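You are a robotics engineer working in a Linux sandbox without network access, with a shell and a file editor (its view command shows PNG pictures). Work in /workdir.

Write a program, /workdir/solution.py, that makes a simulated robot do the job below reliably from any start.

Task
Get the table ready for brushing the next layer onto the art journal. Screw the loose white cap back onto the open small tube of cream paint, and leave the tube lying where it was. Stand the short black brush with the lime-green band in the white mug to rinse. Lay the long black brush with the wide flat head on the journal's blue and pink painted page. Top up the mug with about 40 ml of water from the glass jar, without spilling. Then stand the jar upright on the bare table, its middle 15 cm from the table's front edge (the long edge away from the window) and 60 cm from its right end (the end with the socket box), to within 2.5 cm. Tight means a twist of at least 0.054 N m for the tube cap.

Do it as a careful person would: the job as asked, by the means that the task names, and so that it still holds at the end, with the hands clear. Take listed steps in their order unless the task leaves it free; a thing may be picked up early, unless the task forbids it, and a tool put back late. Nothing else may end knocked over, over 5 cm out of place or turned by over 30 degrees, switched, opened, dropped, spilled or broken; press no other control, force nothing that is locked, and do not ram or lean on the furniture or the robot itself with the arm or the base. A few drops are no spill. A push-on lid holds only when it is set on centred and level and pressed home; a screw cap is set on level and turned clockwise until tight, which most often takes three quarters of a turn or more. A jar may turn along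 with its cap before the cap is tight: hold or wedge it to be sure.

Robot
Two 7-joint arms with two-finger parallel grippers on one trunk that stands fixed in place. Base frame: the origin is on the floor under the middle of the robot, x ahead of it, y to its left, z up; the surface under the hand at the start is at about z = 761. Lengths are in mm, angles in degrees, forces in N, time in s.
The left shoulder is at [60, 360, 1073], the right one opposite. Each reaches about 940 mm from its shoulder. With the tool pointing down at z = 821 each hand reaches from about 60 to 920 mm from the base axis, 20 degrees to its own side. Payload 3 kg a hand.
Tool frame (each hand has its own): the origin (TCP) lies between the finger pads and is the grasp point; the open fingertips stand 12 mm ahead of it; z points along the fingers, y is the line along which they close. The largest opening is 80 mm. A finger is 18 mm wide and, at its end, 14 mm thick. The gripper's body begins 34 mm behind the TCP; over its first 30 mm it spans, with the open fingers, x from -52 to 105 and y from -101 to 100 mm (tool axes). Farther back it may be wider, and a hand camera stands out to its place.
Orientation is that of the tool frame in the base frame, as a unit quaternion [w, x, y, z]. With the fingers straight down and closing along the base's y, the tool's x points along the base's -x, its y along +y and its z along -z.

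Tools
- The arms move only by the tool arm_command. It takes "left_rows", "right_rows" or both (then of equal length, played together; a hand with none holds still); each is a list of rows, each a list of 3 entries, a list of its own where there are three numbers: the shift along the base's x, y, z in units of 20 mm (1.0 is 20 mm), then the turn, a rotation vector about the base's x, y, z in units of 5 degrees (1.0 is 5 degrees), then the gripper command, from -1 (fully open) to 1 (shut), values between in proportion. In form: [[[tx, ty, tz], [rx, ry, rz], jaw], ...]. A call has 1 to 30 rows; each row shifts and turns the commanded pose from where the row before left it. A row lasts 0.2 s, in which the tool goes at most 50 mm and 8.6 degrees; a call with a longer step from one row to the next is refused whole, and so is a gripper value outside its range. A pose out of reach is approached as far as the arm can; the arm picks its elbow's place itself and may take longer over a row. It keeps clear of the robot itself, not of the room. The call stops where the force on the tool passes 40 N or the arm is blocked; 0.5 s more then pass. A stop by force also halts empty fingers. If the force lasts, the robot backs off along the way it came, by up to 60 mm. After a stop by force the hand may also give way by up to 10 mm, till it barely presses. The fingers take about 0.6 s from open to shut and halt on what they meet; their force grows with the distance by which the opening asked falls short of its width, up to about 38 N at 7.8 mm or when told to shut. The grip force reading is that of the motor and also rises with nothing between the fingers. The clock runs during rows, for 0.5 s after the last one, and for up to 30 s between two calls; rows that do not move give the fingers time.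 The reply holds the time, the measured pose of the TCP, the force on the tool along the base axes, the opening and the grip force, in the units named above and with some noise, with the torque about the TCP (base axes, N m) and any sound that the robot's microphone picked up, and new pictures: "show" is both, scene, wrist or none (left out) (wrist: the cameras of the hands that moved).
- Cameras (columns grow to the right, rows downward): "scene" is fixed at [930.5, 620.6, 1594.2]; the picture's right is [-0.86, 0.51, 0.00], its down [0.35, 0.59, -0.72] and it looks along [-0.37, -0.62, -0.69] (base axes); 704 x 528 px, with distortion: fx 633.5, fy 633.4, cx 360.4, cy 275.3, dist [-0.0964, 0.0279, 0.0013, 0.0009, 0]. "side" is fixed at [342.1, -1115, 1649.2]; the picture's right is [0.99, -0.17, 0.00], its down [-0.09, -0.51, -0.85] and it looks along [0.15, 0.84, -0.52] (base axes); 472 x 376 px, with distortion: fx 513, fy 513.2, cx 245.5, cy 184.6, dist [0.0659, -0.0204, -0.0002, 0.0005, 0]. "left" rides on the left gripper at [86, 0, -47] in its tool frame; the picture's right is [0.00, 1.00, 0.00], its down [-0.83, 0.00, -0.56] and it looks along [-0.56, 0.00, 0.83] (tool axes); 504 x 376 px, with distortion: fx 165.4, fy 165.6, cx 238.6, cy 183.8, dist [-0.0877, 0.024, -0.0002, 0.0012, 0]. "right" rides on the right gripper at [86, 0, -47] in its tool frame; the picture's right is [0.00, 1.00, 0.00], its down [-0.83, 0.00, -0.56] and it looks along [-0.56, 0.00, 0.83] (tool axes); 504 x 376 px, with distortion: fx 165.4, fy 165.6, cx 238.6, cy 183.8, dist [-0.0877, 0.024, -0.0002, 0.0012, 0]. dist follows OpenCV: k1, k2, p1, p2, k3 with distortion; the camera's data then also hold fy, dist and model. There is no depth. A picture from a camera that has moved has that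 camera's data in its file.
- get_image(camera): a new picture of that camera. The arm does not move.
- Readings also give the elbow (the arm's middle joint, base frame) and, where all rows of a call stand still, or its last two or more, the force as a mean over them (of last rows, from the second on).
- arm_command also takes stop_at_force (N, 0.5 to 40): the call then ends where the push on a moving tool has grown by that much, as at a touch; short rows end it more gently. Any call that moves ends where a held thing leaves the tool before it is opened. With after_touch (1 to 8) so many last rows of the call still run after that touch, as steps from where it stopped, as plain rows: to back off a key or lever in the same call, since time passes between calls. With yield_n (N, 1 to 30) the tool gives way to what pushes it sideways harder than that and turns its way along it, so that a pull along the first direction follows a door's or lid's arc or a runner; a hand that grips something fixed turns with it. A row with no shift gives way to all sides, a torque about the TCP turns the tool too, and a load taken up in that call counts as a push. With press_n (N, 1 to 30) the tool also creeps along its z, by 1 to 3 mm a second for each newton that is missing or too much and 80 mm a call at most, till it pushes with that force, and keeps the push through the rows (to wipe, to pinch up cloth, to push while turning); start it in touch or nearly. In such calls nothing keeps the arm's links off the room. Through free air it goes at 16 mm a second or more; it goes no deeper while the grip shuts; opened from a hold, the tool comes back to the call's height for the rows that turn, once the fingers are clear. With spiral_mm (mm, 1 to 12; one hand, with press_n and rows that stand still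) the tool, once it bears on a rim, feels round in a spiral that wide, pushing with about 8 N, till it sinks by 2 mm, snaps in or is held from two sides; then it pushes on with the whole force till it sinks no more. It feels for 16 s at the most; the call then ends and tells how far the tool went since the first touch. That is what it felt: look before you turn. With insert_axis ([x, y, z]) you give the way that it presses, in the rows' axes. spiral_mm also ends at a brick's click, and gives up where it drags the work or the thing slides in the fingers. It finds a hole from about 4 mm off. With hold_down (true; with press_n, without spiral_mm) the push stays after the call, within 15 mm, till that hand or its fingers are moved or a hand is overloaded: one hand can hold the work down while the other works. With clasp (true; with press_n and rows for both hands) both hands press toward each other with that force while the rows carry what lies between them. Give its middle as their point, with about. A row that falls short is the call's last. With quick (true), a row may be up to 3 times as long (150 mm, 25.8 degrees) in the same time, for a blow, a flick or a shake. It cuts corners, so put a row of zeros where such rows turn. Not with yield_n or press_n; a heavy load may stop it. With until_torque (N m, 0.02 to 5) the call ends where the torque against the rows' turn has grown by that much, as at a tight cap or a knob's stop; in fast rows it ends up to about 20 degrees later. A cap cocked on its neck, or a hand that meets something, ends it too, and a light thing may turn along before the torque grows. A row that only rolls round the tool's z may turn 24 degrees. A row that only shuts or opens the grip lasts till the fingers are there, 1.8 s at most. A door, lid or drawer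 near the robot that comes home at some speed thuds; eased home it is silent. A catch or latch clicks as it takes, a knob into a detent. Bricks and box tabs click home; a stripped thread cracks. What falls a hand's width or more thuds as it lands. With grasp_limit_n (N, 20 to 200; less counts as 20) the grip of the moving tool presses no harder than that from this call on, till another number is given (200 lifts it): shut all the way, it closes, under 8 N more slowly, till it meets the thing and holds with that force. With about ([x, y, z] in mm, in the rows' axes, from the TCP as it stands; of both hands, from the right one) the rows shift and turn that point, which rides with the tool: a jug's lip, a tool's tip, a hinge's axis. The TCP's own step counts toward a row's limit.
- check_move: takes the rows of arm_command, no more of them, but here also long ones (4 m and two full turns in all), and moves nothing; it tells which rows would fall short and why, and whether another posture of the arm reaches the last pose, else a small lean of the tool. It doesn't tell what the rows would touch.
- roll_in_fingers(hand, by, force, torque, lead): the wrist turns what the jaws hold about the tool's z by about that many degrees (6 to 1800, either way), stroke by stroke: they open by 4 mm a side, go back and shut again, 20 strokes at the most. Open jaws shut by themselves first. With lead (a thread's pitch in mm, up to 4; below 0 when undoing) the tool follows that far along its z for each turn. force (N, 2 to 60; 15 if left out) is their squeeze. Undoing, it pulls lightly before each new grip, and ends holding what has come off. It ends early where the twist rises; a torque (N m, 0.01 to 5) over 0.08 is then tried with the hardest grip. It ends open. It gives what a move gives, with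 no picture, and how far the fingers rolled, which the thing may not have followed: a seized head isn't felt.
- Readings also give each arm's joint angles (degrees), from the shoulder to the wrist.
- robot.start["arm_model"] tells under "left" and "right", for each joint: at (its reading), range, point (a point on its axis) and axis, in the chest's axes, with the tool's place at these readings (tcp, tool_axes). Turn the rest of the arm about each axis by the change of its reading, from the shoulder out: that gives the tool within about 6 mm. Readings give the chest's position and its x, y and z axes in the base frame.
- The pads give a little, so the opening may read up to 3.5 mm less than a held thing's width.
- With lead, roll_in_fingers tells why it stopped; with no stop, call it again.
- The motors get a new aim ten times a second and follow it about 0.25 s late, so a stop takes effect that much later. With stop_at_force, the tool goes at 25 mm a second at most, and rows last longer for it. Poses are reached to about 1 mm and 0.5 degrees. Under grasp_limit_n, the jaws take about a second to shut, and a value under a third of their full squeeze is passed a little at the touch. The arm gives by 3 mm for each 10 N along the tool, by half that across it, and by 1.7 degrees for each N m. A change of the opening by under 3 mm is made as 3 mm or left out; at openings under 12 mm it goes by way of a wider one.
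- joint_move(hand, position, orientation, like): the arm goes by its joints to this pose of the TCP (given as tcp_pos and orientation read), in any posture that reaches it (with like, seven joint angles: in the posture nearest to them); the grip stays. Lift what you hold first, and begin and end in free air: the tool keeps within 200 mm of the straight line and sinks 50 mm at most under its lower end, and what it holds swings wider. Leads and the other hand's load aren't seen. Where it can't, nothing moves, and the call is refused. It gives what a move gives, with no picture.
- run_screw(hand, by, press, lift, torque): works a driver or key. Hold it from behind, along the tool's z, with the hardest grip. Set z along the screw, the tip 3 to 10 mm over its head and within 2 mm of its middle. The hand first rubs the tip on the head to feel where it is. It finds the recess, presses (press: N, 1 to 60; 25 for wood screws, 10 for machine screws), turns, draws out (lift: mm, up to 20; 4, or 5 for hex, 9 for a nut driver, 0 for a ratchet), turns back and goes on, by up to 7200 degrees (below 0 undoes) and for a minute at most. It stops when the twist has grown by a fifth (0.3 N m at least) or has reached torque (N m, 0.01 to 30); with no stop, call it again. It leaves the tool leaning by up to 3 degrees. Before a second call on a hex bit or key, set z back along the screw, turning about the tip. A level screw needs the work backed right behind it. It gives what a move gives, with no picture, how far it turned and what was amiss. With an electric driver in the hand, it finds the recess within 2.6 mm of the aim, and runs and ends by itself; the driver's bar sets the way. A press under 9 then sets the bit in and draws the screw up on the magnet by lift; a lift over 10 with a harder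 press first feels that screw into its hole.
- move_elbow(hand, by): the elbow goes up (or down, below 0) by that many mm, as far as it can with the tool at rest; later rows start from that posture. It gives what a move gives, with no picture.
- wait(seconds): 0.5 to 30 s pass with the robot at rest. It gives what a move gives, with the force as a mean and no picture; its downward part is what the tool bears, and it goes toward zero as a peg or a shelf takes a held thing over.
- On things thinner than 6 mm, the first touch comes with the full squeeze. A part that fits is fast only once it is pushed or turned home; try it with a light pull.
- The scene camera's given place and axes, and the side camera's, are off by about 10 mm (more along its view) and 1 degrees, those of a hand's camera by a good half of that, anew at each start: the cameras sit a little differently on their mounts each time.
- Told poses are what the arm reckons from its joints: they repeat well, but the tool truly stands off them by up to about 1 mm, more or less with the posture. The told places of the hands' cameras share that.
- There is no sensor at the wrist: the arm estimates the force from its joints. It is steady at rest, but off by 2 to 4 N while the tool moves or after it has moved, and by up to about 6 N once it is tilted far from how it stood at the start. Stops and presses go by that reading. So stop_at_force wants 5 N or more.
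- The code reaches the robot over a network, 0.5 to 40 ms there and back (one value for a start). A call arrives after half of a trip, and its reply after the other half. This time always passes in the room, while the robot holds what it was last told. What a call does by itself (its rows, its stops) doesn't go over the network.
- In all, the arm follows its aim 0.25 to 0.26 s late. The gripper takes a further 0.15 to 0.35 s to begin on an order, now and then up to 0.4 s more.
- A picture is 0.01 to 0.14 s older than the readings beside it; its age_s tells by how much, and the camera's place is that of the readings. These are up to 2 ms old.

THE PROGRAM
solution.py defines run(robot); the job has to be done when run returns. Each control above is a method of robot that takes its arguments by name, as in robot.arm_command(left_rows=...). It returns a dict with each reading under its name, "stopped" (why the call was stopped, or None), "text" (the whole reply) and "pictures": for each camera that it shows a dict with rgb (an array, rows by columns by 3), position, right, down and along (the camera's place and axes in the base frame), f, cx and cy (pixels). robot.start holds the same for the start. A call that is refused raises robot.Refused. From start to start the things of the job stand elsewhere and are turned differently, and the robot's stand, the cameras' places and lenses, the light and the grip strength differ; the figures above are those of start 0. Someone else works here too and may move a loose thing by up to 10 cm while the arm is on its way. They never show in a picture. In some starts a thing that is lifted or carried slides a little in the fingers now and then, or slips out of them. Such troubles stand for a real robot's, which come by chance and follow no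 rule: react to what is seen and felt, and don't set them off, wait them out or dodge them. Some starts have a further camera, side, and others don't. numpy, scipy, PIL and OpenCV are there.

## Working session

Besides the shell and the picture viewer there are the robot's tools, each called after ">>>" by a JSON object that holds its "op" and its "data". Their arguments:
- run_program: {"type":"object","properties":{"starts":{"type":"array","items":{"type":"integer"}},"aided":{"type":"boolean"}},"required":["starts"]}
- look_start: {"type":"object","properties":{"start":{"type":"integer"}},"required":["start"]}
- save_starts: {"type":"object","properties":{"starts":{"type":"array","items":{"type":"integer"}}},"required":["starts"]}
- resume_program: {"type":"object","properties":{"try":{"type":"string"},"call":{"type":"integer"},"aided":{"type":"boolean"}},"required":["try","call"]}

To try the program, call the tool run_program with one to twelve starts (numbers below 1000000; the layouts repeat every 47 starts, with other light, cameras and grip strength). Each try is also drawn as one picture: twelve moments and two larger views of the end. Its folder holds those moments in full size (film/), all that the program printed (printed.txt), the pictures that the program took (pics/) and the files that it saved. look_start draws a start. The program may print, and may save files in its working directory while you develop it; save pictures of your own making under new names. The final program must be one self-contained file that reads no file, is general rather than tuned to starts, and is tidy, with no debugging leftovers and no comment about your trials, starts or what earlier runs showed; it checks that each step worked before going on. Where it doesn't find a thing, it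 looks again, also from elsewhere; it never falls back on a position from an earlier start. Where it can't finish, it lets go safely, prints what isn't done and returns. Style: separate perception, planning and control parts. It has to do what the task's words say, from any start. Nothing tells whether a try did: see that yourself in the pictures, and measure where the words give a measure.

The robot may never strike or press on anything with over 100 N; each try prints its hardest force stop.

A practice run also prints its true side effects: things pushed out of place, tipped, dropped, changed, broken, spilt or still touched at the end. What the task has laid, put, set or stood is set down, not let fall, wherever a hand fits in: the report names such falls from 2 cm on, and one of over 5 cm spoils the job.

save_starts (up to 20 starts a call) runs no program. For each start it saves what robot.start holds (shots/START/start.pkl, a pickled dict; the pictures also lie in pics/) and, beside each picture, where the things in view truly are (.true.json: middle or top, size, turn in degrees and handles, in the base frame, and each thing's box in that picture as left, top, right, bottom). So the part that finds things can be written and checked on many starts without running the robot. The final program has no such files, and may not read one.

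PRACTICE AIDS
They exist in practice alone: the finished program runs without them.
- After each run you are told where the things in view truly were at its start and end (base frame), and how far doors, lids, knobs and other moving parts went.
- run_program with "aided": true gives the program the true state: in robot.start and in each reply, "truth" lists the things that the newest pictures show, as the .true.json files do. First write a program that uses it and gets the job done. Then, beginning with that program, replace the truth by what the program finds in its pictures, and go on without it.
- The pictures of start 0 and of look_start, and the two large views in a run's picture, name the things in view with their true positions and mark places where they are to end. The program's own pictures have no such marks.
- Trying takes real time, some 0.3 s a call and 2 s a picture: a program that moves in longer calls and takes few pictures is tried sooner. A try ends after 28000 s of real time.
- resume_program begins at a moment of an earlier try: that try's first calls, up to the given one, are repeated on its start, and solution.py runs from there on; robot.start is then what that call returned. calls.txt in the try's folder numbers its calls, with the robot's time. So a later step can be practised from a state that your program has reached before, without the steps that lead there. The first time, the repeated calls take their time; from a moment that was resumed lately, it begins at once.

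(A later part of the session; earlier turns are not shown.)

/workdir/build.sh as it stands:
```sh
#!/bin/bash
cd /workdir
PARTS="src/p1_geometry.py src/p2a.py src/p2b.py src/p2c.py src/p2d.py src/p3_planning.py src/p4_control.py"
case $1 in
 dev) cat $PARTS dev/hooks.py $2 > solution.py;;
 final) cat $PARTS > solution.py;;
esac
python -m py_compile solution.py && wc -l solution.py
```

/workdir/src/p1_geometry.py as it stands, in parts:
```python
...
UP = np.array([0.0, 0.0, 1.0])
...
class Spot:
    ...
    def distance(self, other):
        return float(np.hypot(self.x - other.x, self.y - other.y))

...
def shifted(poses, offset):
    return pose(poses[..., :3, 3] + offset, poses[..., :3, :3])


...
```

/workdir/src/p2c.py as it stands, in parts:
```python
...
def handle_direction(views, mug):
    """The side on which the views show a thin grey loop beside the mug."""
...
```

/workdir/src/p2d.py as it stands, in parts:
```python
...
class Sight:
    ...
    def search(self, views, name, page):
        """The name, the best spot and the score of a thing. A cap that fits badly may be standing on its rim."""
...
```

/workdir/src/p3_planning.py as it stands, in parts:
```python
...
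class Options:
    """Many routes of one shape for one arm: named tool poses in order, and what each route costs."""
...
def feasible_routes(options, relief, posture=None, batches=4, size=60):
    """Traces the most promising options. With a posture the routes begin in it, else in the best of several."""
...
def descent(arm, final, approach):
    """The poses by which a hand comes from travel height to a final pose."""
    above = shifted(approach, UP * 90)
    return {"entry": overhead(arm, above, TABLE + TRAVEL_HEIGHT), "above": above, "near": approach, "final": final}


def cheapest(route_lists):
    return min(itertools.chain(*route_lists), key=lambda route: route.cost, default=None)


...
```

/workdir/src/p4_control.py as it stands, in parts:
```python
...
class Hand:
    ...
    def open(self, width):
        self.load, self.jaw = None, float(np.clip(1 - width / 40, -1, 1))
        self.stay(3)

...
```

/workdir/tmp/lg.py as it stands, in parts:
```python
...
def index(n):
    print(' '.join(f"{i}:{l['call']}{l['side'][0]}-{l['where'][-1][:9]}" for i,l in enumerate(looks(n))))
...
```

```bash
cd /workdir && sed -n 1,430p src/p3_planning.py
```

```text
# ======================================================================================
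# Planning
# ======================================================================================

TRAVEL_HEIGHT = 330.0
FINGER_TIP, FINGER_HALF_WIDTH, FINGER_THICKNESS = 12.0, 9.0, 14.0
CAP_GRIP_HEIGHT, TUBE_GRIP_HEIGHT, TUBE_GRIP_AHEAD = 13.5, 14.5, 18.0
NECK_IN_HAND = np.array([TUBE_GRIP_AHEAD - TUBE_LENGTH / 2, 0.0, 1.2])
CAPPING_YAW = 100.0
CAPPING_AXES = tool_axes(CAPPING_YAW)
LEANING_TILT, LEANING = 20.0, {"back": 40.0, "least": 70.0}
POURING_TILTS = {"brim": 38.0, "flowing": 62.0, "peak": 84.0}
ELBOW_SWING = np.array([-0.7, 0, 1, 0, -0.8, 0, 0])
PEERING_HEIGHT = 55.0
WEIR_RATE, WEIR_HOLDS_BACK = 0.00206, 6.0
JAR_GRIP_HEIGHT, JAR_NECK_GRIP_HEIGHT, JAR_LIFTS = 84.0, 124.5, (34.0, 115.0)


def box_points(low, high, spacing):
    axes = [np.linspace(a, b, int(np.ceil((b - a) / spacing)) + 1) for a, b in zip(low, high)]
    points = np.stack(combinations(*axes), -1)
    return points[((points == low) | (points == high)).any(1)]


HAND_BODY = np.vstack([box_points([-24, -102, -100], [24, 102, -34], 24),
                       box_points([-52, -22, -85], [-26, 22, -34], 26),
                       box_points([62, -24, -95], [106, 24, -34], 24)]
                      + [ring(52, z, 12) for z in (-110, -140, -170)])
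ARM_BALL = np.vstack([ring(62, 0, 12), ring(44, -44, 8), [[0, 0, -62]]])
JAR_SHELL = np.vstack([ring(JAR_RADIUS, z, 16) for z in (0, 24, 48, 72, 96)]
                      + [ring(JAR_NECK, z, 16) for z in (112, JAR_HEIGHT)])


def finger_points(opening):
    inner = opening / 2
    one = np.vstack([box_points([-FINGER_HALF_WIDTH, inner, -8], [FINGER_HALF_WIDTH, inner + FINGER_THICKNESS, FINGER_TIP], 10),
                     box_points([-10, inner, -34], [10, inner + 26, -20], 20)])
    return np.vstack([one, one * [1, -1, 1]])


POURING_HAND = np.vstack([HAND_BODY, finger_points(2 * JAR_RADIUS)])


class Arm:
    """Kinematics of one arm, for many postures at once."""

    def __init__(self, model, chest, side):
        self.side = side
        self.rest = np.radians(model["at"])
        self.low, self.high = np.radians(model["range"]).T
        self.points = carried(chest, np.array(model["point"]))
        self.axes = unit(model["axis"]) @ chest[:3, :3].T
        self.tool = chest @ pose(model["tcp"], Rotation.from_matrix(np.transpose(model["tool_axes"])).as_matrix())
        self.cross = np.array([np.cross(np.eye(3), axis) for axis in self.axes])
        self.shoulder = self.points[0]

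    def forward(self, q):
        """The tool's pose and each joint's point and axis."""
        axes, origin = np.tile(np.eye(3), (len(q), 1, 1)), np.zeros((len(q), 3))
        joints, spins = [], []
        for angle, point, axis, cross in zip((q - self.rest).T[..., None, None], self.points, self.axes, self.cross):
            joints.append(axes @ point + origin)
            spins.append(axes @ axis)
            axes = axes @ (np.eye(3) + np.sin(angle) * cross + (1 - np.cos(angle)) * (cross @ cross))
            origin = joints[-1] - axes @ point
        return pose(origin, axes) @ self.tool, np.stack(joints, 1), np.stack(spins, 1)

    def approach(self, q, goal, rounds):
        """Least joint motion towards the goal, as the robot makes it; joint limits are not applied."""
        lever = 200.0
        for remaining in range(rounds, -1, -1):
            tool, joints, spins = self.forward(q)
            shift, spin = difference(tool, goal)
            error = np.hstack([shift, lever * np.radians(spin)])
            if not remaining:
                return q, np.linalg.norm(error, axis=1), joints
            rates = np.concatenate([np.cross(spins, tool[:, None, :3, 3] - joints), lever * spins], 2)
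            damping = np.eye(6) * (25 + 0.02 * (error ** 2).sum(1))[:, None, None]
            step = (rates @ np.linalg.solve(np.swapaxes(rates, 1, 2) @ rates + damping, error[..., None]))[..., 0]
            q = q + step * np.minimum(1, 0.4 / np.abs(step).max(1).clip(1e-9))[:, None]

    def postures(self, goals, swivels=0.0, twists=0.0):
        """One posture for each goal, found from an elbow swung sideways by the swivel and a twisted forearm."""
        q = np.tile([0.0, 40, 0, 95, 0, 50, 0], (len(goals), 1))
        q[:, 0], q[:, 4] = yaw_of(goals[:, :3, 3] - self.shoulder), twists
        q = np.radians(q + np.multiply.outer(swivels, ELBOW_SWING))
        facing = np.swapaxes(self.forward(q)[0][:, :3, :3], 1, 2) @ goals[:, :3, :3]
        q[:, 6] = np.arctan2(facing[:, 1, 0] - facing[:, 0, 1], facing[:, 0, 0] + facing[:, 1, 1])
        q, error, _ = self.approach(q, goals, 22)
        middle = (self.low + self.high) / 2
        return middle + np.radians(wrap(np.degrees(q - middle))), error

    def strain(self, q, joints):
        """Cost of nearing a joint limit, full stretch, full fold or the trunk; infinite beyond them."""
        room, elbow = np.degrees(np.minimum(q - self.low, self.high - q)), np.degrees(q[:, 3])
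        room[:, 3] = np.minimum(elbow - 30, room[:, 3] - 6)
        inward = (200 - joints[:, 3, 1] * np.sign(self.shoulder[1])).clip(0)
        cost = ((1 - room / 15).clip(0) ** 2).sum(1) * 4 + ((elbow - 143).clip(0) / 10) ** 2 + (inward / 100) ** 2
        return np.where(room.min(1) < 2, np.inf, cost)

    def reaches(self, goals):
        """Whether upper arm and forearm are long enough for these tool poses."""
        elbow, wrist = self.points[3], self.points[5]
        x, y, z = carried(np.linalg.inv(self.tool), wrist[None])[0]
        shoulder = np.einsum("...i,...ij->...j", self.shoulder - goals[..., :3, 3], goals[..., :3, :3])
        needed = np.hypot(np.hypot(shoulder[..., 0], shoulder[..., 1]) - np.hypot(x, y), shoulder[..., 2] - z)
        return needed < np.linalg.norm(elbow - self.shoulder) + np.linalg.norm(wrist - elbow) - 1.5


class Relief:
    """Heights of all that stands on the table, grown sideways and upwards by ever wider margins."""
    GRID = Grid(160, 1120, -720, 720, 2.0)
    MARGINS = ((4.0, 2.0), (8.0, 5.0), (16.0, 10.0))
    CLUTTER_DOUBT = 8.0

    def __init__(self, scene, without=()):
        self.xy = self.GRID.points(0)[..., :2]
        self.height = np.zeros(self.GRID.shape, np.float32)
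        for name, spot in scene.things.items():
            if name not in without:
                self.add_thing(name, spot)
        if scene.standing_brush is not None and "short brush" not in without:
            foot, top = scene.standing_brush - UP * TABLE
            self.add_rod((foot + top) / 2 + UP * 6, top + UP * 6, 8)
        clutter = 0 * self.height if scene.clutter is None else scene.clutter[CLUTTER_GRID.cells(self.xy)]
        certain = np.maximum(self.height, clutter - self.CLUTTER_DOUBT)
        self.height = np.maximum(self.height, clutter)
        self.grown = [self.grow(certain, 0, 0)] + [self.grow(self.height, *margin) for margin in self.MARGINS]

    def add_thing(self, name, spot):
        if name == "page":
            self.lift(on_page(spot, self.xy, -3), PAGE_HEIGHT)
        elif name == "mug":
            self.add_rod(spot.point(MUG_HEIGHT), spot.point(MUG_HEIGHT), MUG_RADIUS)
            self.add_rod(spot.point(MUG_HEIGHT - 8), spot.point(MUG_HEIGHT - 14, MUG_HANDLE - 8), 9)
        elif name == "jar":
            self.add_rod(spot.point(JAR_HEIGHT), spot.point(JAR_HEIGHT), JAR_RADIUS)
        elif name == "cap":
            self.add_rod(spot.point(CAP_HEIGHT), spot.point(CAP_HEIGHT), CAP_RADIUS)
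        elif name == "tipped cap":
            self.add_rod(spot.point(2 * CAP_RADIUS), spot.point(2 * CAP_RADIUS), CAP_RADIUS)
        elif name == "tube":
            self.add_rod(spot.point(15, 20 - TUBE_LENGTH / 2), spot.point(38, TUBE_LENGTH / 2 - 15), 22)
        else:
            half, radius = BRUSH_LENGTH[name] / 2, BRUSH_RADIUS[name]
            self.add_rod(spot.point(2 * radius + 1, -half), spot.point(2 * radius + 1, half), radius + 1)

    def add_rod(self, a, b, radius):
        span, offset = (b - a)[:2], self.xy - a[:2]
        share = (offset @ span / max(span @ span, 1e-9)).clip(0, 1)
        self.lift(np.linalg.norm(offset - share[..., None] * span, axis=-1) <= radius, a[2] + share * (b[2] - a[2]))

    def lift(self, where, height):
        self.height = np.maximum(self.height, np.where(where, height, 0)).astype(np.float32)

    def grow(self, height, sideways, upwards):
        size = 2 * int(sideways / self.GRID.step) + 1
        grown = cv2.dilate(height, cv2.getStructuringElement(cv2.MORPH_ELLIPSE, (size, size)))
        return np.where(grown > 0, grown + upwards + TABLE, -np.inf)

    def risk(self, points, costs, floor):
        """For each set of points, the cost of the narrowest margin that it enters."""
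        cells, z = self.GRID.cells(points), points[..., 2]
        risk = np.where((z < TABLE + floor).any(-1), np.inf, 0.0)
        for grown, cost in zip(self.grown, costs):
            risk = np.maximum(risk, np.where((z < grown[cells]).any(-1), cost, 0.0))
        return risk

    def hand_risk(self, poses, opening):
        return (self.risk(carried(poses, HAND_BODY), (np.inf, 8, 3, 0.8), 9)
                + self.risk(carried(poses, finger_points(opening)), (np.inf, 1.5, 0.5, 0), 0))

    def load_risk(self, poses, load):
        return self.risk(carried(poses, load), (np.inf, 1, 0.3, 0), -3)

    def arm_risk(self, joints):
        elbow, wrist, flange = joints[:, 3], joints[:, 4], joints[:, 6]
        balls = np.stack([flange, wrist] + [wrist + (elbow - wrist) * share for share in (0.2, 0.4, 0.7, 1.0)], 1)
        return self.risk((balls[:, :, None] + ARM_BALL).reshape(len(joints), -1, 3), (np.inf, np.inf, np.inf, 2), 10)

    def is_free(self, points):
        return np.isinf(self.grown[-1][self.GRID.cells(points)]).all(-1)


@dataclass
class Options:
    """Many routes of one shape for one arm: named tool poses in order, and what each route costs."""
    arm: Arm
    poses: dict
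    cost: np.ndarray
    opening: float
    tightest: str
    load: np.ndarray = None
    loaded: tuple = ()
    notes: dict = field(default_factory=dict)
    twists: tuple = (0.0,)
    drifts: tuple = ()

    def subset(self, chosen):
        return replace(self, poses=entries(self.poses, chosen), cost=self.cost[chosen], notes=entries(self.notes, chosen),
                       load=None if self.load is None else self.load[chosen])

    def risk(self, relief, poses, names):
        risk = relief.hand_risk(poses, self.opening)
        return risk + relief.load_risk(poses, self.load) if set(names) <= set(self.loaded) else risk

    def screened(self, relief):
        """The routes whose named poses are near enough and clear, cheapest first."""
        options = self.subset(np.all([self.arm.reaches(p) for p in self.poses.values()], 0) & np.isfinite(self.cost))
        risk = np.zeros(len(options.cost))
        for name in sorted(self.poses, key=lambda name: name != self.tightest):
            risk = np.maximum(risk, options.risk(relief, options.poses[name], [name]))
            options, risk = options.subset(np.isfinite(risk)), risk[np.isfinite(risk)]
        return options.subset(np.argsort(options.cost + risk, kind="stable"))

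    def traced(self, relief, q, names):
        """Follows the named poses from the postures q; gives the postures at each and the worst cost on the way."""
        postures, worst = {names[0]: q}, np.zeros(len(q))
        for a, b in zip(names, names[1:]):
            shift, spin = difference(self.poses[a], self.poses[b])
            steps = int(max(np.linalg.norm(shift, axis=1).max() / 30, np.linalg.norm(spin, axis=1).max() / 10)) + 1
            for share in np.arange(1, steps + 1) / steps:
                goals = between(self.poses[a], self.poses[b], share)
                q, error, joints = self.arm.approach(q, goals, 4)
                cost = self.arm.strain(q, joints) + relief.arm_risk(joints) + self.risk(relief, goals, [a, b])
                worst = np.maximum(worst, np.where(error > 2, np.inf, cost))
            postures[b] = q
        return postures, worst

    def cost_if_drifting(self, relief, q):
        """The worst cost, up to a bound, should the elbow stand swung aside by the drifts from the postures q."""
        names, worst = list(self.poses), np.zeros(len(q))
        for drift in self.drifts:
            swung = self.arm.approach(q + np.radians(drift * ELBOW_SWING), self.poses[names[0]], 4)[0]
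            worst = np.maximum(worst, self.traced(relief, swung, names)[1])
        return worst.clip(None, 5)


@dataclass
class Route:
    """One chosen route, with the arm's posture at each named pose."""
    side: str
    poses: dict
    postures: dict
    cost: float
    opening: float
    notes: dict


def entries(table, index):
    return {name: column[index] for name, column in table.items()}


def feasible_routes(options, relief, posture=None, batches=4, size=60):
    """Traces the most promising options. With a posture the routes begin in it, else in the best of several."""
    options, routes = options.screened(relief), []
    names = list(options.poses)
    pivot = 0 if posture is not None else names.index(options.tightest)
    if posture is None and len(options.cost):
        options = options.subset(np.arange(min(len(options.cost), 1500)))
        options = options.subset(options.arm.postures(options.poses[options.tightest], np.zeros(len(options.cost)))[1] < 12)
    for first in range(0, min(len(options.cost), batches * size), size):
        if routes and min(route.cost for route in routes) < options.cost[first] + 1:
            break
        index = np.arange(first, min(first + size, len(options.cost)))
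        if posture is None:
            index, swivels, twists = combinations(index, [-70.0, -35.0, 0.0, 35.0, 70.0], options.twists)
            q, error = options.arm.postures(options.poses[options.tightest][index], swivels, twists)
            usable = (error < 0.5) & np.isfinite(options.arm.strain(q, options.arm.forward(q)[1]))
            index, q = index[usable], q[usable]
        else:
            q = np.tile(posture, (len(index), 1))
        if not len(index):
            continue
        batch = options.subset(index)
        earlier, cost_before = batch.traced(relief, q, names[pivot::-1])
        later, cost_after = batch.traced(relief, q, names[pivot:])
        cost = np.maximum(cost_before, cost_after)
        usable = np.isfinite(cost)
        if usable.any():
            cost[usable] = np.maximum(cost[usable], batch.subset(usable).cost_if_drifting(relief, earlier[names[0]][usable]))
        cost += batch.cost
        routes += [Route(options.arm.side, entries(batch.poses, i), entries(earlier | later, i), cost[i], options.opening,
                         entries(batch.notes, i))
                   for i in np.flatnonzero(usable)]
    return sorted(routes, key=lambda route: route.cost)


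def eased_steps(path, shift, spin):
    """Poses along straight lines through the path, at most this far apart, with a gentle start and end."""
    poses = []
    for a, b in zip(path, path[1:]):
        length = max(np.linalg.norm(part) / most for part, most in zip(difference(a, b), (shift, spin)))
        pace = np.ones(int(length) + 1 + 2 * (length > 2))
        pace[[0, -1]] = 0.5
        poses += [between(a, b, share) for share in np.cumsum(pace) / pace.sum()]
    return poses


def parking_pose(arm):
    outward = np.sign(arm.shoulder[1])
    return pose(arm.shoulder * [1, 1, 0] + [290, 170 * outward, TABLE + TRAVEL_HEIGHT + 20], tool_axes(20 * outward))


def detour(start, goal):
    """Postures on the way between two others. The hand stays high ahead of the shoulder while the upper arm rolls."""
    rolls, wrists = np.degrees([[start[2], 0, goal[2]], np.linspace(start[6], goal[6], 3)])
    return np.radians([[-roll, 15, roll, 110 - 15 * np.cos(np.radians(roll)), 0, 70, wrist] for roll, wrist in zip(rolls, wrists)])


def overhead(arm, poses, height):
    """Easy poses at the given height, from which the hand can come down to these poses."""
    offset = poses[..., :3, 3] - arm.shoulder
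    distance = np.linalg.norm(offset[..., :2], axis=-1, keepdims=True)
    position = arm.shoulder + offset * distance.clip(330, 700) / distance
    position[..., 2] = height
    fingers = poses[..., :3, 2]
    lean = np.degrees(np.arccos((-fingers[..., 2]).clip(-1, 1)))
    return pose(position, turn(unit(np.cross(UP, fingers)), 0.4 * lean) @ poses[..., :3, :3])


def descent(arm, final, approach):
    """The poses by which a hand comes from travel height to a final pose."""
    above = shifted(approach, UP * 90)
    return {"entry": overhead(arm, above, TABLE + TRAVEL_HEIGHT), "above": above, "near": approach, "final": final}


def cheapest(route_lists):
    return min(itertools.chain(*route_lists), key=lambda route: route.cost, default=None)


def cost_with_load(route):
    """With a load in the hand, it is hard to swing into a posture whose upper arm is rolled over."""
    return route.cost + 2 * (abs(route.postures["entry"][2]) > np.pi / 2)


def with_sequel(routes, kind_of, sequel):
    """The route that is cheapest together with the one that the sequel, a planner, finds to follow it."""
    best, tried = None, set()
    for route in sorted(routes, key=lambda route: route.cost):
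        if kind_of(route) in tried:
            continue
        if len(tried) > (12 if best else 40) or best and route.cost + 1 > best.cost:
            break
        tried.add(kind_of(route))
        following = sequel(route)
        if following and (best is None or route.cost + following.cost < best.cost):
            best = replace(route, cost=route.cost + following.cost)
    return best


def posture_kind(route, stage):
    return route.side, *np.degrees(route.postures[stage]) // 20


def waiting_pose(scene):
    """Where the right hand waits with the cap, low over the bare table."""
    return pose([scene.jar_goal.x + 25, -190, TABLE + 55], tool_axes(40))


def neck_viewpoints(neck):
    """Tool poses from which the camera sees the upright neck past the held cap."""
    axes = tool_axes(CAPPING_YAW + np.array([-60.0, 55, 0]))
    return pose(neck - axes @ [30.0, 0, 34], axes)


def plan_cap_grip(arm, scene):
    yaw, = combinations(np.arange(-120.0, 181, 15))
    grips = pose(scene.things["cap"].point(TABLE + CAP_GRIP_HEIGHT), tool_axes(yaw))
    poses = descent(arm, grips, shifted(grips, UP * 45))
    neck = np.array([scene.jar_goal.x + 60, 60, TABLE + 200])
    later = {"waiting": waiting_pose(scene)} | {f"view {i}": stop for i, stop in enumerate(neck_viewpoints(neck))}
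    poses |= {"lifted": poses["near"]} | {name: np.tile(stop, (len(yaw), 1, 1)) for name, stop in later.items()}
    return cheapest([feasible_routes(Options(arm, poses, np.abs(yaw - 20) / 180, 56, "final"), Relief(scene, ["cap"]))])


def plan_cap_return(arm, scene, start, posture):
    """Brings the held cap from where it is down to the bare table."""
    yaw, aside = combinations(np.arange(-180.0, 180, 20), [0.0, -60, 60])
    finals = pose((waiting_pose(scene)[:3, 3] + aside[:, None] * Y_AXIS) * [1, 1, 0] + UP * (TABLE + CAP_GRIP_HEIGHT), tool_axes(yaw))
    starts = np.tile(start, (len(yaw), 1, 1))
    poses = {"start": starts, "clear": shifted(starts, UP * 30), "over": shifted(finals, UP * (start[2, 3] + 30 - finals[0, 2, 3])),
             "near": shifted(finals, UP * 40), "final": finals}
    cost = np.linalg.norm(difference(starts, finals)[1], axis=1) / 180 + np.abs(aside) / 60
    return cheapest([feasible_routes(Options(arm, poses, cost, 56, "final"), Relief(scene), posture)])


def plan_cap_laying(arms, scene):
    """Takes a cap that stands on its rim, and tips it far enough to settle on a face."""
    cap, relief = scene.things["tipped cap"], Relief(scene, ["tipped cap"])
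    flip, pitch, swing = combinations([0.0, 180], [-18.0, -10, 0], [58.0, 50, 42])
    grips, laid = (pose(cap.point(TABLE + CAP_RADIUS + 0.5), tool_axes(cap.yaw + flip, lean, 180)) for lean in (pitch, pitch + swing))
    poses = descent(arms["left"], grips, shifted(grips, UP * 50)) | {
        "lifted": shifted(grips, UP * 12), "tipped": shifted(laid, UP * 12), "laid": laid, "away": shifted(laid, UP * 50)}
    return cheapest(feasible_routes(Options(arm, poses | {"entry": overhead(arm, poses["above"], TABLE + TRAVEL_HEIGHT)},
                                            (58 - swing) / 8, 56, "final"), relief) for arm in arms.values())


def plan_cap_offering(arms, scene):
    """The right hand takes an upturned cap and holds it out, with its closed end towards the left hand."""
    yaw, x, height, roll = combinations(np.arange(-120.0, 181, 30), [60.0, 120], [160.0, 200], np.arange(0.0, 360, 45))
    grips = pose(scene.things["cap"].point(TABLE + CAP_GRIP_HEIGHT), tool_axes(yaw))
    offered = pose(np.stack([scene.jar_goal.x + x, 0 * x, TABLE + height], -1), tool_axes(90, 90, roll))
    poses = descent(arms["right"], grips, shifted(grips, UP * 45)) | {
        "lifted": shifted(grips, UP * 45), "raised": shifted(grips, UP * (height[:, None] - CAP_GRIP_HEIGHT)),
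        "offered": offered, "withdrawn": shifted(offered, -100 * offered[:, :3, 2])}
    cost = np.linalg.norm(difference(grips, offered)[1], axis=1) / 90 + height / 100
    return with_sequel(feasible_routes(Options(arms["right"], poses, cost, 56, "final"), Relief(scene, ["cap"])),
                       lambda route: route.poses["offered"].tobytes(),
                       lambda route: plan_cap_taking(arms["left"], scene, route.poses["offered"]))


def plan_cap_taking(arm, scene, offered):
    """Grips the offered cap from the other side, the fingers crossing those that hold it."""
    finals = offered @ pose(UP * (2 * CAP_GRIP_HEIGHT - CAP_HEIGHT), turn(UP, [90.0, -90]) @ TOOL_DOWN)
    options = Options(arm, descent(arm, finals, shifted(finals, -80 * finals[:, :3, 2])), np.zeros(2), 60, "final")
    return with_sequel(feasible_routes(options, Relief(scene, ["cap"])), lambda route: posture_kind(route, "final"),
                       lambda route: plan_cap_return(arm, scene, route.poses["final"], route.postures["final"]))


def tube_grip(scene, tube):
    return pose(tube.point(TABLE + TUBE_GRIP_HEIGHT, TUBE_GRIP_AHEAD), tool_axes(tube.yaw, TUBE_SLOPE))


def tube_transfer(level, other, round_about):
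    """Two poses between a hold of the level tube and another hold of it, and the cost of that way round."""
    yaw = yaw_of(level[:, :3, 1]) - 90
    way = wrap(yaw_of(other[:, :3, 1]) - 90 - yaw)
    way = way - 360 * np.sign(way) * round_about
    pitch = np.degrees(np.arccos((-other[:, 2, 2]).clip(-1, 1)))
```

```bash
cd /workdir && cat src/p2b.py; cat src/p2d.py
```

```text
# ---- how the things look. A tone weighs the three colours so that the expected contrast comes to about 1.

DARK, PALE, GLASS, YELLOW = np.array([[-0.45, -0.45, 0], [-1.4, 0, 2.8], [-3.0, 0, 5], [1.0, 3, -4]])
GREEN, LIME, PINK, BLUE, VIOLET, TAN = np.array([[-6.0, 6, 0], [-0.5, 2, -1.5], [2.0, -4, 2], [-2.5, 0, 2.5], [0, -4, 4.0], [-3.0, 8, -5]])
X_AXIS, Y_AXIS = np.eye(3)[:2]


@dataclass
class Cue:
    """Pairs of points in a thing's frame. The first of each pair shows more of the tone than the second."""
    more: np.ndarray
    less: np.ndarray
    tone: np.ndarray
    weight: float = 1.0


def points_at(x, y, z):
    return np.stack(combinations(*map(np.atleast_1d, (x, y, z))), -1).astype(float)


def border(points, outward, tone, gap, weight=1.0):
    return Cue(points - gap * outward, points + gap * outward, tone, weight)


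def flanks(eye, centres, widths, depths, tone, gap, weight=1.0):
    """Both outlines of a rod as the eye sees them; its half width lies along y."""
    outward = unit(np.cross(centres[-1] - centres[0], centres - eye))
    reach = np.sqrt(widths ** 2 * outward[..., 1] ** 2 + depths ** 2 * (1 - outward[..., 1] ** 2))[..., None]
    more, less = (np.concatenate([centres + outward * offset, centres - outward * offset], -2)
                  for offset in ((reach - gap).clip(0), reach + gap))
    return Cue(more, less, tone, weight)


def drum_outline(eye, radius, height):
    """The outline of an upright cylinder, and the level directions away from it."""
    outward = ring(1, 0, 32)
    facing = ((eye - outward * radius) * outward).sum(-1, keepdims=True) > 0
    return outward * radius + UP * height * ~facing, outward


def cap_cues(eye, gap):
    return [border(*drum_outline(eye, CAP_RADIUS - 0.3, CAP_HEIGHT - 1.5), PALE, gap),
            Cue(ring(9, CAP_HEIGHT), ring(CAP_RADIUS + 12, 6), PALE, 0.5)]


def bore_cues(_eye, _gap):
    """The dark hole of a cap that lies on its top."""
    return [Cue(ring(3, CAP_HEIGHT), ring(13, CAP_HEIGHT), 3 * DARK)]


def tipped_cap_cues(eye, gap):
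    """The cap standing on its rim, with its axis along x."""
    middle, lying = UP * CAP_RADIUS, pose([-CAP_HEIGHT / 2, 0, CAP_RADIUS], turn(Y_AXIS, 90))
    mirror = np.where(eye * X_AXIS < 0, -1, 1)
    outline = carried(lying, drum_outline(carried(np.linalg.inv(lying), eye * mirror), CAP_RADIUS - 0.3, CAP_HEIGHT)[0]) * mirror
    sight = unit(middle - eye)
    return [border(outline, unit(np.cross(sight, np.cross(outline - middle, sight))), PALE, gap),
            Cue(ring(5, 2 * CAP_RADIUS - 2), ring(CAP_RADIUS + 14, CAP_RADIUS), PALE, 0.5)]


def tube_cues(eye, gap):
    along = np.linspace(-61, 46, 14)
    centres = along[:, None] * [1, 0, np.tan(np.radians(TUBE_SLOPE))] + UP * 10.5
    widths, depths = np.interp(along, [-65, 50], [23, TUBE_RADIUS]), np.interp(along, [-53, 0, 50], [1, 11.5, TUBE_RADIUS])
    stripe = points_at([-25, -10, 5, 20], -10, 0) + np.outer([14, 19, 23, 27], UP)
    return [flanks(eye, centres[:7], widths[:7], depths[:7], PALE, gap), flanks(eye, centres[7:], widths[7:], depths[7:], PALE, gap),
            border(points_at(-65, np.linspace(-20, 20, 7), 1.5), -X_AXIS, PALE, gap),
            Cue(stripe, stripe * [1, -1, 1], TAN, 0.4)]


def handle_cue(eye, along, radii, height, gap):
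    radii = np.interp(along, *radii)
    return flanks(eye, points_at(along, 0, height), radii, radii, DARK, gap, 2.0)


def lime_band_cues(eye, gap, stop, height=4.5):
    """The short brush's handle, from its end up to the stop."""
    band = points_at([-80, -77, -74], 0, height)
    return [handle_cue(eye, np.linspace(-66, stop, 12), ([-87, 15, 42], [2.8, 4.6, 4.2]), height, gap),
            Cue(band, band + X_AXIS * 17, LIME), border(points_at(-70.5, 0, height + 1.5), X_AXIS, LIME, gap, 0.3)]


def short_brush_cues(eye, gap):
    return lime_band_cues(eye, gap, 38) + [border(points_at(42, [-1, 1], 7), X_AXIS, DARK, gap, 0.5),
                                           Cue(points_at(83, [-2, 2], 5), points_at(60, [-1, 1], 6), PINK, 0.5)]


def long_brush_cues(eye, gap):
    along = np.r_[np.linspace(-110, -2, 12), 34, 41, 48]
    head = points_at(109, [-6, -2, 2, 6], 7)
    return [handle_cue(eye, along, ([-115, -10, 53], [3, 5.8, 5]), 6, gap),
            border(points_at([-115, 53], 0, 8), np.outer([-1, 1], X_AXIS), DARK, gap, 0.7),
            Cue(np.vstack([head, head]), np.vstack([head - X_AXIS * 16, head + X_AXIS * 17]), DARK)]


def mug_cues(eye, gap):
    outward = ring(1, 0, 40)
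    return [Cue(ring(MUG_BORE - gap, MUG_HEIGHT, 40), ring(MUG_BORE + min(gap, 2), MUG_HEIGHT, 40), DARK, 2.0),
            Cue(outward * 26 + UP * MUG_HEIGHT, ring(MUG_BORE + 2, MUG_HEIGHT, 40), DARK)]


def glass_ring_cues(eye, gap):
    """The bright rings of the jar's rim and thread."""
    cues = []
    for radius, z, thickness in JAR_RINGS:
        centres = ring(radius, z, 32)
        outward = unit(np.cross(np.cross(UP, centres), centres - eye))
        more, less = (np.concatenate([centres + outward * offset, centres - outward * offset], -2)
                      for offset in (max(thickness - gap, 0), thickness + gap))
        cues.append(Cue(more, less, GLASS, 1.5 if z == JAR_RINGS[0][1] else 0.5))
    return cues


def jar_cues(eye, gap):
    radii = np.full(6, JAR_RADIUS)
    base = turn(UP, yaw_of(eye[..., 0, :]))[..., None, :, :] @ heading(np.linspace(-60, 60, 12))[..., None]
    from_aside = np.clip(np.mean(np.hypot(eye[..., 0], eye[..., 1]) / eye[..., 2]) / 0.3, 0.1, 1)
    return [flanks(eye, points_at(0, 0, np.linspace(12, 48, 6)), radii, radii, DARK * 2, gap, from_aside),
            border(base[..., 0] * JAR_RADIUS + UP * 5, base[..., 0], DARK * 2, gap, 0.6 * from_aside)] + glass_ring_cues(eye, gap)


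def page_cues(eye, gap):
    along, top = np.linspace(-95, 95, 20), PAGE_HEIGHT
    sides, ends = points_at(along, [-PAGE_WIDTH / 2, PAGE_WIDTH / 2], top), points_at([-PAGE_LENGTH / 2, PAGE_LENGTH / 2], np.linspace(-70, 70, 15), top)
    return [border(sides, np.sign(sides * Y_AXIS), GLASS * 0.6, gap), border(ends, np.sign(ends * X_AXIS), GLASS * 0.6, gap),
            Cue(points_at(along, [-64, 64], top), points_at(along, [-6, 6], top), BLUE)]


@dataclass
class Looks:
    """How a thing is searched for: as a patch of one tone in a top view at some height, then by its cues."""
    cues: object
    least_score: float
    tone: np.ndarray
    height: float
    length: float
    width: float
    surround: float
    ahead: float = 0.0
    aside: float = 0.0

    @property
    def round(self):
        return self.length == self.width

    def outside(self, offsets, yaw):
        """How far points lie outside the patch, given their offsets from its middle."""
        local = np.abs(np.abs(offsets @ turn(UP, yaw)[:2, :2]) - [0, self.aside])
        return np.linalg.norm(local, axis=-1) - self.width / 2 if self.round else (local - [self.length / 2, self.width / 2]).max(-1)


LOOKS = {"page": Looks(page_cues, 0.3, BLUE, PAGE_HEIGHT, PAGE_LENGTH, 22, 16, aside=63),
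         "mug": Looks(mug_cues, 0.35, DARK, MUG_HEIGHT, 76, 76, 5),
         "jar": Looks(jar_cues, 0.3, DARK, 20, 68, 68, 14),
         "tube": Looks(tube_cues, 0.52, PALE, 12, 118, 39, 10, -5),
         "cap": Looks(cap_cues, 0.55, PALE, 15, 34, 34, 10),
         "tipped cap": Looks(tipped_cap_cues, 0.55, PALE, 22, 20, 34, 10),
         "long brush": Looks(long_brush_cues, 0.44, DARK, 6, 168, 9, 6, -31),
         "short brush": Looks(short_brush_cues, 0.44, DARK, 4.5, 112, 7, 6, -14)}


# ---- finding things

MOVED_REACH = 114.0


def evidence(views, cues, frames, spread=0.0):
    """How well the views bear out the cues in each of the frames, from -1 to 1, and the share of them that is seen."""
    total = weight = seen = 0.0
    for view in views:
        eye = carried(np.linalg.inv(frames), view.centre[None])
        pixel = float(np.linalg.norm(eye, axis=-1).mean()) / view.matrix[0, 0]
        parts = cues(eye, max(spread, 1.1 * pixel))
        pairs = [np.stack(np.broadcast_arrays(carried(frames, cue.more), carried(frames, cue.less))) for cue in parts]
        more, less = view.colours(np.concatenate(pairs, -2))
        counts = [pair.shape[-2] for pair in pairs]
        support = np.tanh(((more - less) * np.repeat([cue.tone for cue in parts], counts, 0)).sum(-1))
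        shares = np.isfinite(support) * np.repeat([cue.weight / count for cue, count in zip(parts, counts)], counts)
        total = total + (np.nan_to_num(support) * shares).sum(-1) / pixel ** 2
        weight = weight + shares.sum(-1) / pixel ** 2
        seen = np.maximum(seen, shares.sum(-1) / sum(cue.weight for cue in parts))
    return total / np.maximum(weight, 1e-9) * np.minimum(1, seen / 0.4), seen


def climb(score, start, scales, steps):
    """Pattern search for the best parameters, by ever smaller steps; score takes parameter sets and the step."""
    best = np.array(start, float)
    moves = np.stack(combinations(*[[0.0, -scale, scale] if scale else [0.0] for scale in scales]), -1)
    for step in steps:
        for _ in range(4):
            choice = int(np.argmax(score(best + moves * step, step)))
            best = best + moves[choice] * step
            if not choice:
                break
    return best


def top_view(views, grid, z, tone):
    """The tone that most views show on a level plane, each view taken against its own surroundings."""
    points = grid.points(z)
    layers = np.array([np.where(view.sharpness(points) > 0.14, view.colours(points) @ tone, np.nan) for view in views], np.float32)
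    coarse = [blurred(layer[::6, ::6], 10 / grid.step) for layer in layers]
    layers -= [cv2.resize(np.nan_to_num(layer, nan=np.nan_to_num(layer).sum() / max(np.isfinite(layer).sum(), 1)), grid.shape[::-1])
               for layer in coarse]
    return median_of(layers)


def median_of(layers):
    """The median along the first axis, leaving out what is not a number."""
    ordered, count = np.sort(layers, 0), np.isfinite(layers).sum(0)[None]
    return sum(np.take_along_axis(ordered, index.clip(0), 0)[0] for index in ((count - 1) // 2, count // 2)) / 2


def likely_spots(views, looks, grid, floor, count):
    """The places and turns at which the thing's patch stands out most in the top view."""
    image = np.nan_to_num(top_view(views, grid, floor + looks.height, looks.tone)).clip(-1.2, 1.2)
    reach = int((np.hypot(looks.length / 2, looks.width / 2 + looks.aside) + looks.surround) / grid.step) + 1
    offsets = np.moveaxis(np.mgrid[-reach:reach + 1, -reach:reach + 1], 0, -1) * grid.step
    yaws, responses = [0.0] if looks.round else np.arange(0, 180, min(8, 35 * looks.width / looks.length + 1.5)), []
    for yaw in yaws:
        inner, outer = ((0.5 - (looks.outside(offsets, yaw) - margin) / grid.step).clip(0, 1) for margin in (0, looks.surround))
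        kernel = inner / inner.sum() - (outer - inner) / (outer - inner).sum()
        responses.append(cv2.filter2D(image, -1, kernel, borderType=cv2.BORDER_CONSTANT))
    best, turns, places, spots = np.max(responses, 0), np.argmax(responses, 0), grid.points(0)[..., :2], []
    for _ in range(count):
        cell = np.unravel_index(best.argmax(), best.shape)
        yaw = yaws[turns[cell]]
        spots += [Spot(*(places[cell] - looks.ahead * heading(way)[:2]), wrap(way)) for way in [yaw, yaw + 180][:2 - looks.round]]
        offsets = places - places[cell]
        best[(looks.outside(offsets, yaw) < 5) | (np.linalg.norm(offsets, axis=-1) < 15)] = -np.inf
    return spots


def resting_frames(name, places, page):
    """Frames of a thing at places given as x, y and yaw. It may lie on the journal, and a brush may lean on it."""
    frames = pose(places * [1, 1, 0] + UP * TABLE, turn(UP, places[:, 2]))
    if page is None or name in ("page", "mug", "jar"):
        return frames
    along = np.linspace(-0.5, 0.5, 21) * BRUSH_LENGTH.get(name, 0.0)
    over = on_page(page, carried(frames.mean(0), np.outer(along, X_AXIS)), -2)
    if over[10] or not over.any():
        return shifted(frames, UP * PAGE_HEIGHT * over[10])
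    edge = along[over][np.abs(along[over]).argmin()]
    slope = PAGE_HEIGHT / (edge + np.sign(edge) * along[-1])
    return frames @ pose(UP * abs(slope) * along[-1], turn(-Y_AXIS, np.degrees(slope)))


def fitted(views, name, spot, page, steps=(3.0, 1.5, 0.7, 0.3)):
    """The spot near the given one that the views bear out best, and how well they do."""
    looks = LOOKS[name]

    def score(places, spread):
        return evidence(views, looks.cues, resting_frames(name, places, page), spread)[0]

    best = climb(score, [spot.x, spot.y, spot.yaw], [1, 1, 0 if looks.round else np.degrees(2 / looks.length)], steps)
    return Spot(*map(float, best)), float(score(best[None], 0.0)[0])


def best_fit(views, name, spots, page):
    rough = sorted((fitted(views, name, spot, page, (4.0,)) for spot in spots), key=lambda fit: -fit[1])
    return max((fitted(views, name, spot, page) for spot, _ in rough[:4]), key=lambda fit: fit[1])


def spots_on_table(views, name, grid, page, count):
    floors = [TABLE] if page is None or name in ("page", "mug", "jar") else [TABLE, TABLE + PAGE_HEIGHT]
    return [spot for floor in floors for spot in likely_spots(views, LOOKS[name], grid, floor, count)]


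def spots_nearby(views, name, spot, page):
    """Where a thing may have been moved to: the best places for it as it lay, and those that a top view suggests."""
    places = Grid.around(spot, MOVED_REACH, 6.0).points(spot.yaw).reshape(-1, 3)
    scores = evidence(views, LOOKS[name].cues, resting_frames(name, places, None), 4.0)[0]
    grid = Grid.around(spot, MOVED_REACH + LOOKS[name].length / 2, 1.5)
    return [Spot(*places[i]) for i in np.argsort(-scores)[:4]] + spots_on_table(views, name, grid, page, 4)


def share_seen(views, name, spot, page):
    return evidence(views, LOOKS[name].cues, resting_frames(name, np.array([[spot.x, spot.y, spot.yaw]]), page))[1][0]


def is_upturned(views, cap, page):
    return evidence(views, bore_cues, resting_frames("cap", np.array([[cap.x, cap.y, 0.0]]), page))[0][0] > 0.5




def find_neck(views, guess):
    """The tip of the upright tube's neck, where a dot of paint lies in a white ring."""
    def score(tips, _=None):
        dot, white = (np.array([view.colours(tips[:, None] + ring(radius, 0, 12)) @ YELLOW for view in views]) for radius in (1.5, 4.3))
        return np.nan_to_num(np.tanh(dot - white)).mean((0, 2))

    across = np.arange(-12, 12.1, 1.5)
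    tips = guess + points_at(across, across, np.arange(-21, 12.1, 1.5))
    tip = climb(score, tips[score(tips).argmax()], [1, 1, 1], (0.8, 0.4, 0.2))
    return tip if score(tip[None])[0] > 0.45 else None


def standing_frames(mug, stances):
    """Frames of the short brush in the mug, given the side on which it leans on the rim and the place of its tip."""
    rim = mug.point(TABLE + MUG_HEIGHT) + heading(stances[:, 0]) * (MUG_BORE - 4)
    tip = mug.point(TABLE + MUG_FLOOR + 3) + heading(stances[:, 0]) * stances[:, 1:2] + heading(stances[:, 0] + 90) * stances[:, 2:]
    down = unit(tip - rim)
    level = unit(np.cross(UP, down))
    return pose(tip - down * BRUSH_LENGTH["short brush"] / 2, np.stack([down, level, np.cross(down, level)], -1))


def find_standing_brush(views, mug, least_score):
    """The tip and the end of the short brush as it leans in the mug, if it is there."""
    def score(stances, spread):
        return evidence(views, lambda eye, gap: lime_band_cues(eye, gap, -30, 0.0), standing_frames(mug, stances), spread)[0]

    stances = np.stack(combinations(np.arange(0.0, 360, 6), np.arange(-38, 1, 9.5), np.arange(-27, 28, 9)), -1)
    stances = stances[np.hypot(stances[:, 1], stances[:, 2]) < MUG_BORE + 2]
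    fits = np.array([climb(score, stances[i], [2, 2, 2], (1.5, 0.7)) for i in np.argsort(-score(stances, 3.0))[:6]])
    scores = score(fits, 0.0)
    ends = carried(standing_frames(mug, fits)[scores.argmax()], np.outer([0.5, -0.5], X_AXIS) * BRUSH_LENGTH["short brush"])
    return ends if scores.max() > least_score else None


def band_has_shifted(before, after):
    """Whether the lime band of the pinched short brush shows elsewhere between the fingers than it did before."""
    def band_row(view):
        window = view.outline_mask(carried(view.tool, points_at([-36, 36], [-4, 4], [-4, 16])))
        lime = window * ((view.raw - view.camera.cast) @ LIME)
        rows = np.nonzero(lime > max(0.7, lime.max() / 2))[0]
        return rows.mean() if len(rows) > 5 else np.nan

    return abs(np.nan_to_num(band_row(after)) - band_row(before)) > 4


def find_held_jar(view, held):
    """The tool's pose in the frame of the jar, which may have slid between the pads, from the bright rings of its neck."""
    def frames(slides):
        return view.tool @ shifted(np.linalg.inv(held), slides)

    def score(slides, spread):
        return evidence([view], glass_ring_cues, frames(slides), spread)[0]

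    slides = points_at(np.arange(-24, 24.1, 1.5), 0, np.arange(-12, 12.1, 1.5))
    fits = np.array([climb(score, start, [1, 0.5, 1], (1.0, 0.5, 0.25)) for start in (np.zeros(3), slides[score(slides, 1.0).argmax()])])
    scores = score(fits, 0.0) - [0, 0.03]
    return np.linalg.inv(frames(fits)[scores.argmax()]) @ view.tool if scores.max() > 0.25 else held


def water_level(view, spot):
    """How high the water stands in the jar, seen from above; None if its outline is not clear.

    The jar's rings tell how far off it is. The water is a green disc with a dark edge.
    """
    def rings(shifts, spread):
        return evidence([view], glass_ring_cues, pose(spot.point(TABLE) + shifts, np.eye(3)), spread)[0]

    def outline(shifts, _=None):
        inner, edge, beside, outer = (view.colours(base + shifts[:, None] + ring(WATER_RADIUS + offset, 0, 72))
                                      for offset in (-1.2, -0.45, 0.45, 1.5))
        green_within, green_without = (np.tanh(4 * colours @ GREEN + 1.2) for colours in (inner, outer))
        return np.nan_to_num(np.tanh(5 * (edge - beside) @ DARK).clip(0) + (green_within - green_without) / 2).mean(1)

    base = spot.point(TABLE) + climb(rings, np.zeros(3), [1, 1, 1], (1.0, 0.5, 0.25, 0.12))
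    across = np.arange(-1.5, 1.6, 0.5)
    shifts = points_at(across, across, np.arange(25, 88.1, 1))
    best = climb(outline, shifts[outline(shifts).argmax()], [0.5, 0.5, 1], (0.4, 0.2, 0.1))
    return float(best[2]) if outline(best[None])[0] > 0.5 else None


class Sight:
    """Keeps the scene up to date from the pictures that the hands take."""
    WORK_AREA = Grid(290, 1080, -560, 560, 2.0)
    LEAST_STRICTNESS = 0.75

    def __init__(self, scene):
        self.scene = scene
        self.cameras = {side: Camera() for side in SIDES}
        self.strictness = 1.0

    def view(self, side, picture, tool, opening):
        return View(self.cameras[side], picture, tool, opening)

    def take_in(self, views):
        """Reads the whole table from the views of a survey; gives the names of what it could not find.

        Fainter evidence will do for a thing that is where it was last seen, and after surveys in vain.
        """
        scene, things, standing = self.scene, {}, None
        if scene.clutter is None:
            calibrate(views)
            balance_colours(views)
        for name in THINGS:
            if name == "cap" and scene.capped or name == "short brush" and standing is not None:
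                continue
            name, things[name], score = self.search(views, name, things.get("page"))
            unmoved = name in scene.things and scene.things[name].distance(things[name]) < 12
            if score < LOOKS[name].least_score * (0.6 if unmoved else self.strictness):
                self.strictness = max(self.LEAST_STRICTNESS, self.strictness - 0.04)
                return [name]
            if name == "mug":
                things[name] = replace(things[name], yaw=handle_direction(views, things[name]))
                strictness = self.strictness if scene.standing_brush is None else self.LEAST_STRICTNESS
                standing = find_standing_brush(views, things[name], 0.35 * strictness)
        scene.jar_goal = scene.jar_goal or find_jar_goal(views, things["page"])
        if scene.jar_goal is None:
            return ["the table's edges"]
        scene.things, scene.standing_brush, self.strictness = things, standing, 1.0
        scene.cap_upturned = "cap" in things and is_upturned(views, things["cap"], things["page"])
        scene.clutter = find_clutter(views, scene)
        return []

    def search(self, views, name, page):
        """The name, the best spot and the score of a thing. A cap that fits badly may be standing on its rim."""
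        known = [self.scene.things[name]] if name in self.scene.things else []
        spot, score = best_fit(views, name, spots_on_table(views, name, self.WORK_AREA, page, 8) + known, page)
        if name == "cap" and score < 0.64:
            tipped = self.search(views, "tipped cap", page)
            if tipped[2] > 0.74 * self.strictness:
                return tipped
        return name, spot, score

    def follow(self, name, views):
        """Updates a thing from ever newer views, and the tall things near it; tells whether the thing is still to be seen."""
        for other in {"mug", "jar"} & set(self.scene.things) - {name}:
            self.relocate(other, views[-1], 0.45)
        found = self.relocate(name, views[-1], LOOKS[name].least_score)
        if found == "in place":
            spot, score = fitted(views, name, self.scene.things[name], self.scene.things["page"])
            if score > LOOKS[name].least_score:
                self.put(name, spot)
        return found != "lost"

    def relocate(self, name, view, least_score):
        """Checks a thing against one view, and looks round for it where its known place fits less than well."""
        known, page = self.scene.things[name], self.scene.things["page"]
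        if share_seen([view], name, known, page) < 0.5:
            return "hidden"
        score = fitted([view], name, known, page)[1]
        if score < least_score + 0.1:
            spot, better = best_fit([view], name, spots_nearby([view], name, known, page), page)
            if better > max(score + 0.2, least_score) and share_seen([view], name, spot, page) > 0.6:
                self.put(name, spot)
                return "moved"
        return "in place" if score > 0.6 * least_score else "lost"

    def put(self, name, spot):
        scene, known = self.scene, self.scene.things[name]
        if LOOKS[name].round:
            spot = replace(spot, yaw=known.yaw)
        elif name in ("page", "tipped cap"):
            spot = replace(spot, yaw=known.yaw + wrap(2 * (spot.yaw - known.yaw)) / 2)
        if name == "mug" and scene.standing_brush is not None:
            scene.standing_brush = scene.standing_brush + spot.point(0.0) - known.point(0.0)
        scene.things[name] = spot
```

```bash
cd /workdir && cp -r src tmp/src_bak54 && python - <<'E'
import re
p='src/p3_planning.py'; s=open(p).read()
old=s[s.index('    poses = descent(arms["left"], grips, shifted(grips, UP * 50)) | {'):s.index('def plan_cap_offering')]
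new='''    later = {"lifted": shifted(grips, UP * 12), "tipped": shifted(laid, UP * 12), "laid": laid, "away": shifted(laid, UP * 50)}
    return cheapest(feasible_routes(Options(arm, descent(arm, grips, shifted(grips, UP * 50)) | later, (58 - swing) / 8, 56, "final"), relief)
                    for arm in arms.values())


'''
s=s.replace(old,new); open(p,'w').write(s)
p='src/p2d.py'; s=open(p).read()
s=s.replace('''            name, things[name], score = self.search(views, name, things.get("page"))
''','''            name, spot, score = self.search(views, name, things.get("page"))
            things[name] = spot
''')
s=s.replace('scene.things[name].distance(things[name]) < 12','scene.things[name].distance(spot) < 12')
s=s.replace('things[name] = replace(things[name], yaw=handle_direction(views, things[name]))','things[name] = replace(spot, yaw=handle_direction(views, spot))')
open(p,'w').write(s)
p='src/p2b.py'; s=open(p).read()
s=s.rstrip('\n')+'\n'; open(p,'w').write(s)
E
head -5 src/p2c.py | cat -A | cut -c1-80; tail -3 src/p2c.py | cat -A | cut -c1-80; head -4 src/p2d.py | cat -A | cut -c1-60; ./build.sh dev; grep -n "^15[2-6]\|^27[4-8]" runs/048_start37/calls.txt | cut -c1-200
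```

```text
$
$
def likeness(colours, tint, tolerance):$
    """From 1 for colours of this tint, however bright, down to 0 for others."""
    return np.exp(-((colours - colours[..., 1:2] - tint) ** 2).sum(-1) / toleran
    labels, _ = ndimage.label(keep)$
    keep &= (np.bincount(labels.ravel()) > 30)[labels]$
    return cv2.dilate(np.where(keep, heights + 6, 0).astype(np.float32), np.ones
$
$
def find_neck(views, guess):$
    """The tip of the upright tube's neck, where a dot of pa
2509 solution.py
152:152 277.7 s arm_command
153:153 278.7 s wait
154:154 278.7 s get_image
155:155 281.3 s arm_command
156:156 286.3 s joint_move
274:274 548.9 s arm_command
275:275 549.9 s wait
276:276 549.9 s get_image
277:277 552.5 s arm_command
278:278 557.5 s joint_move
```

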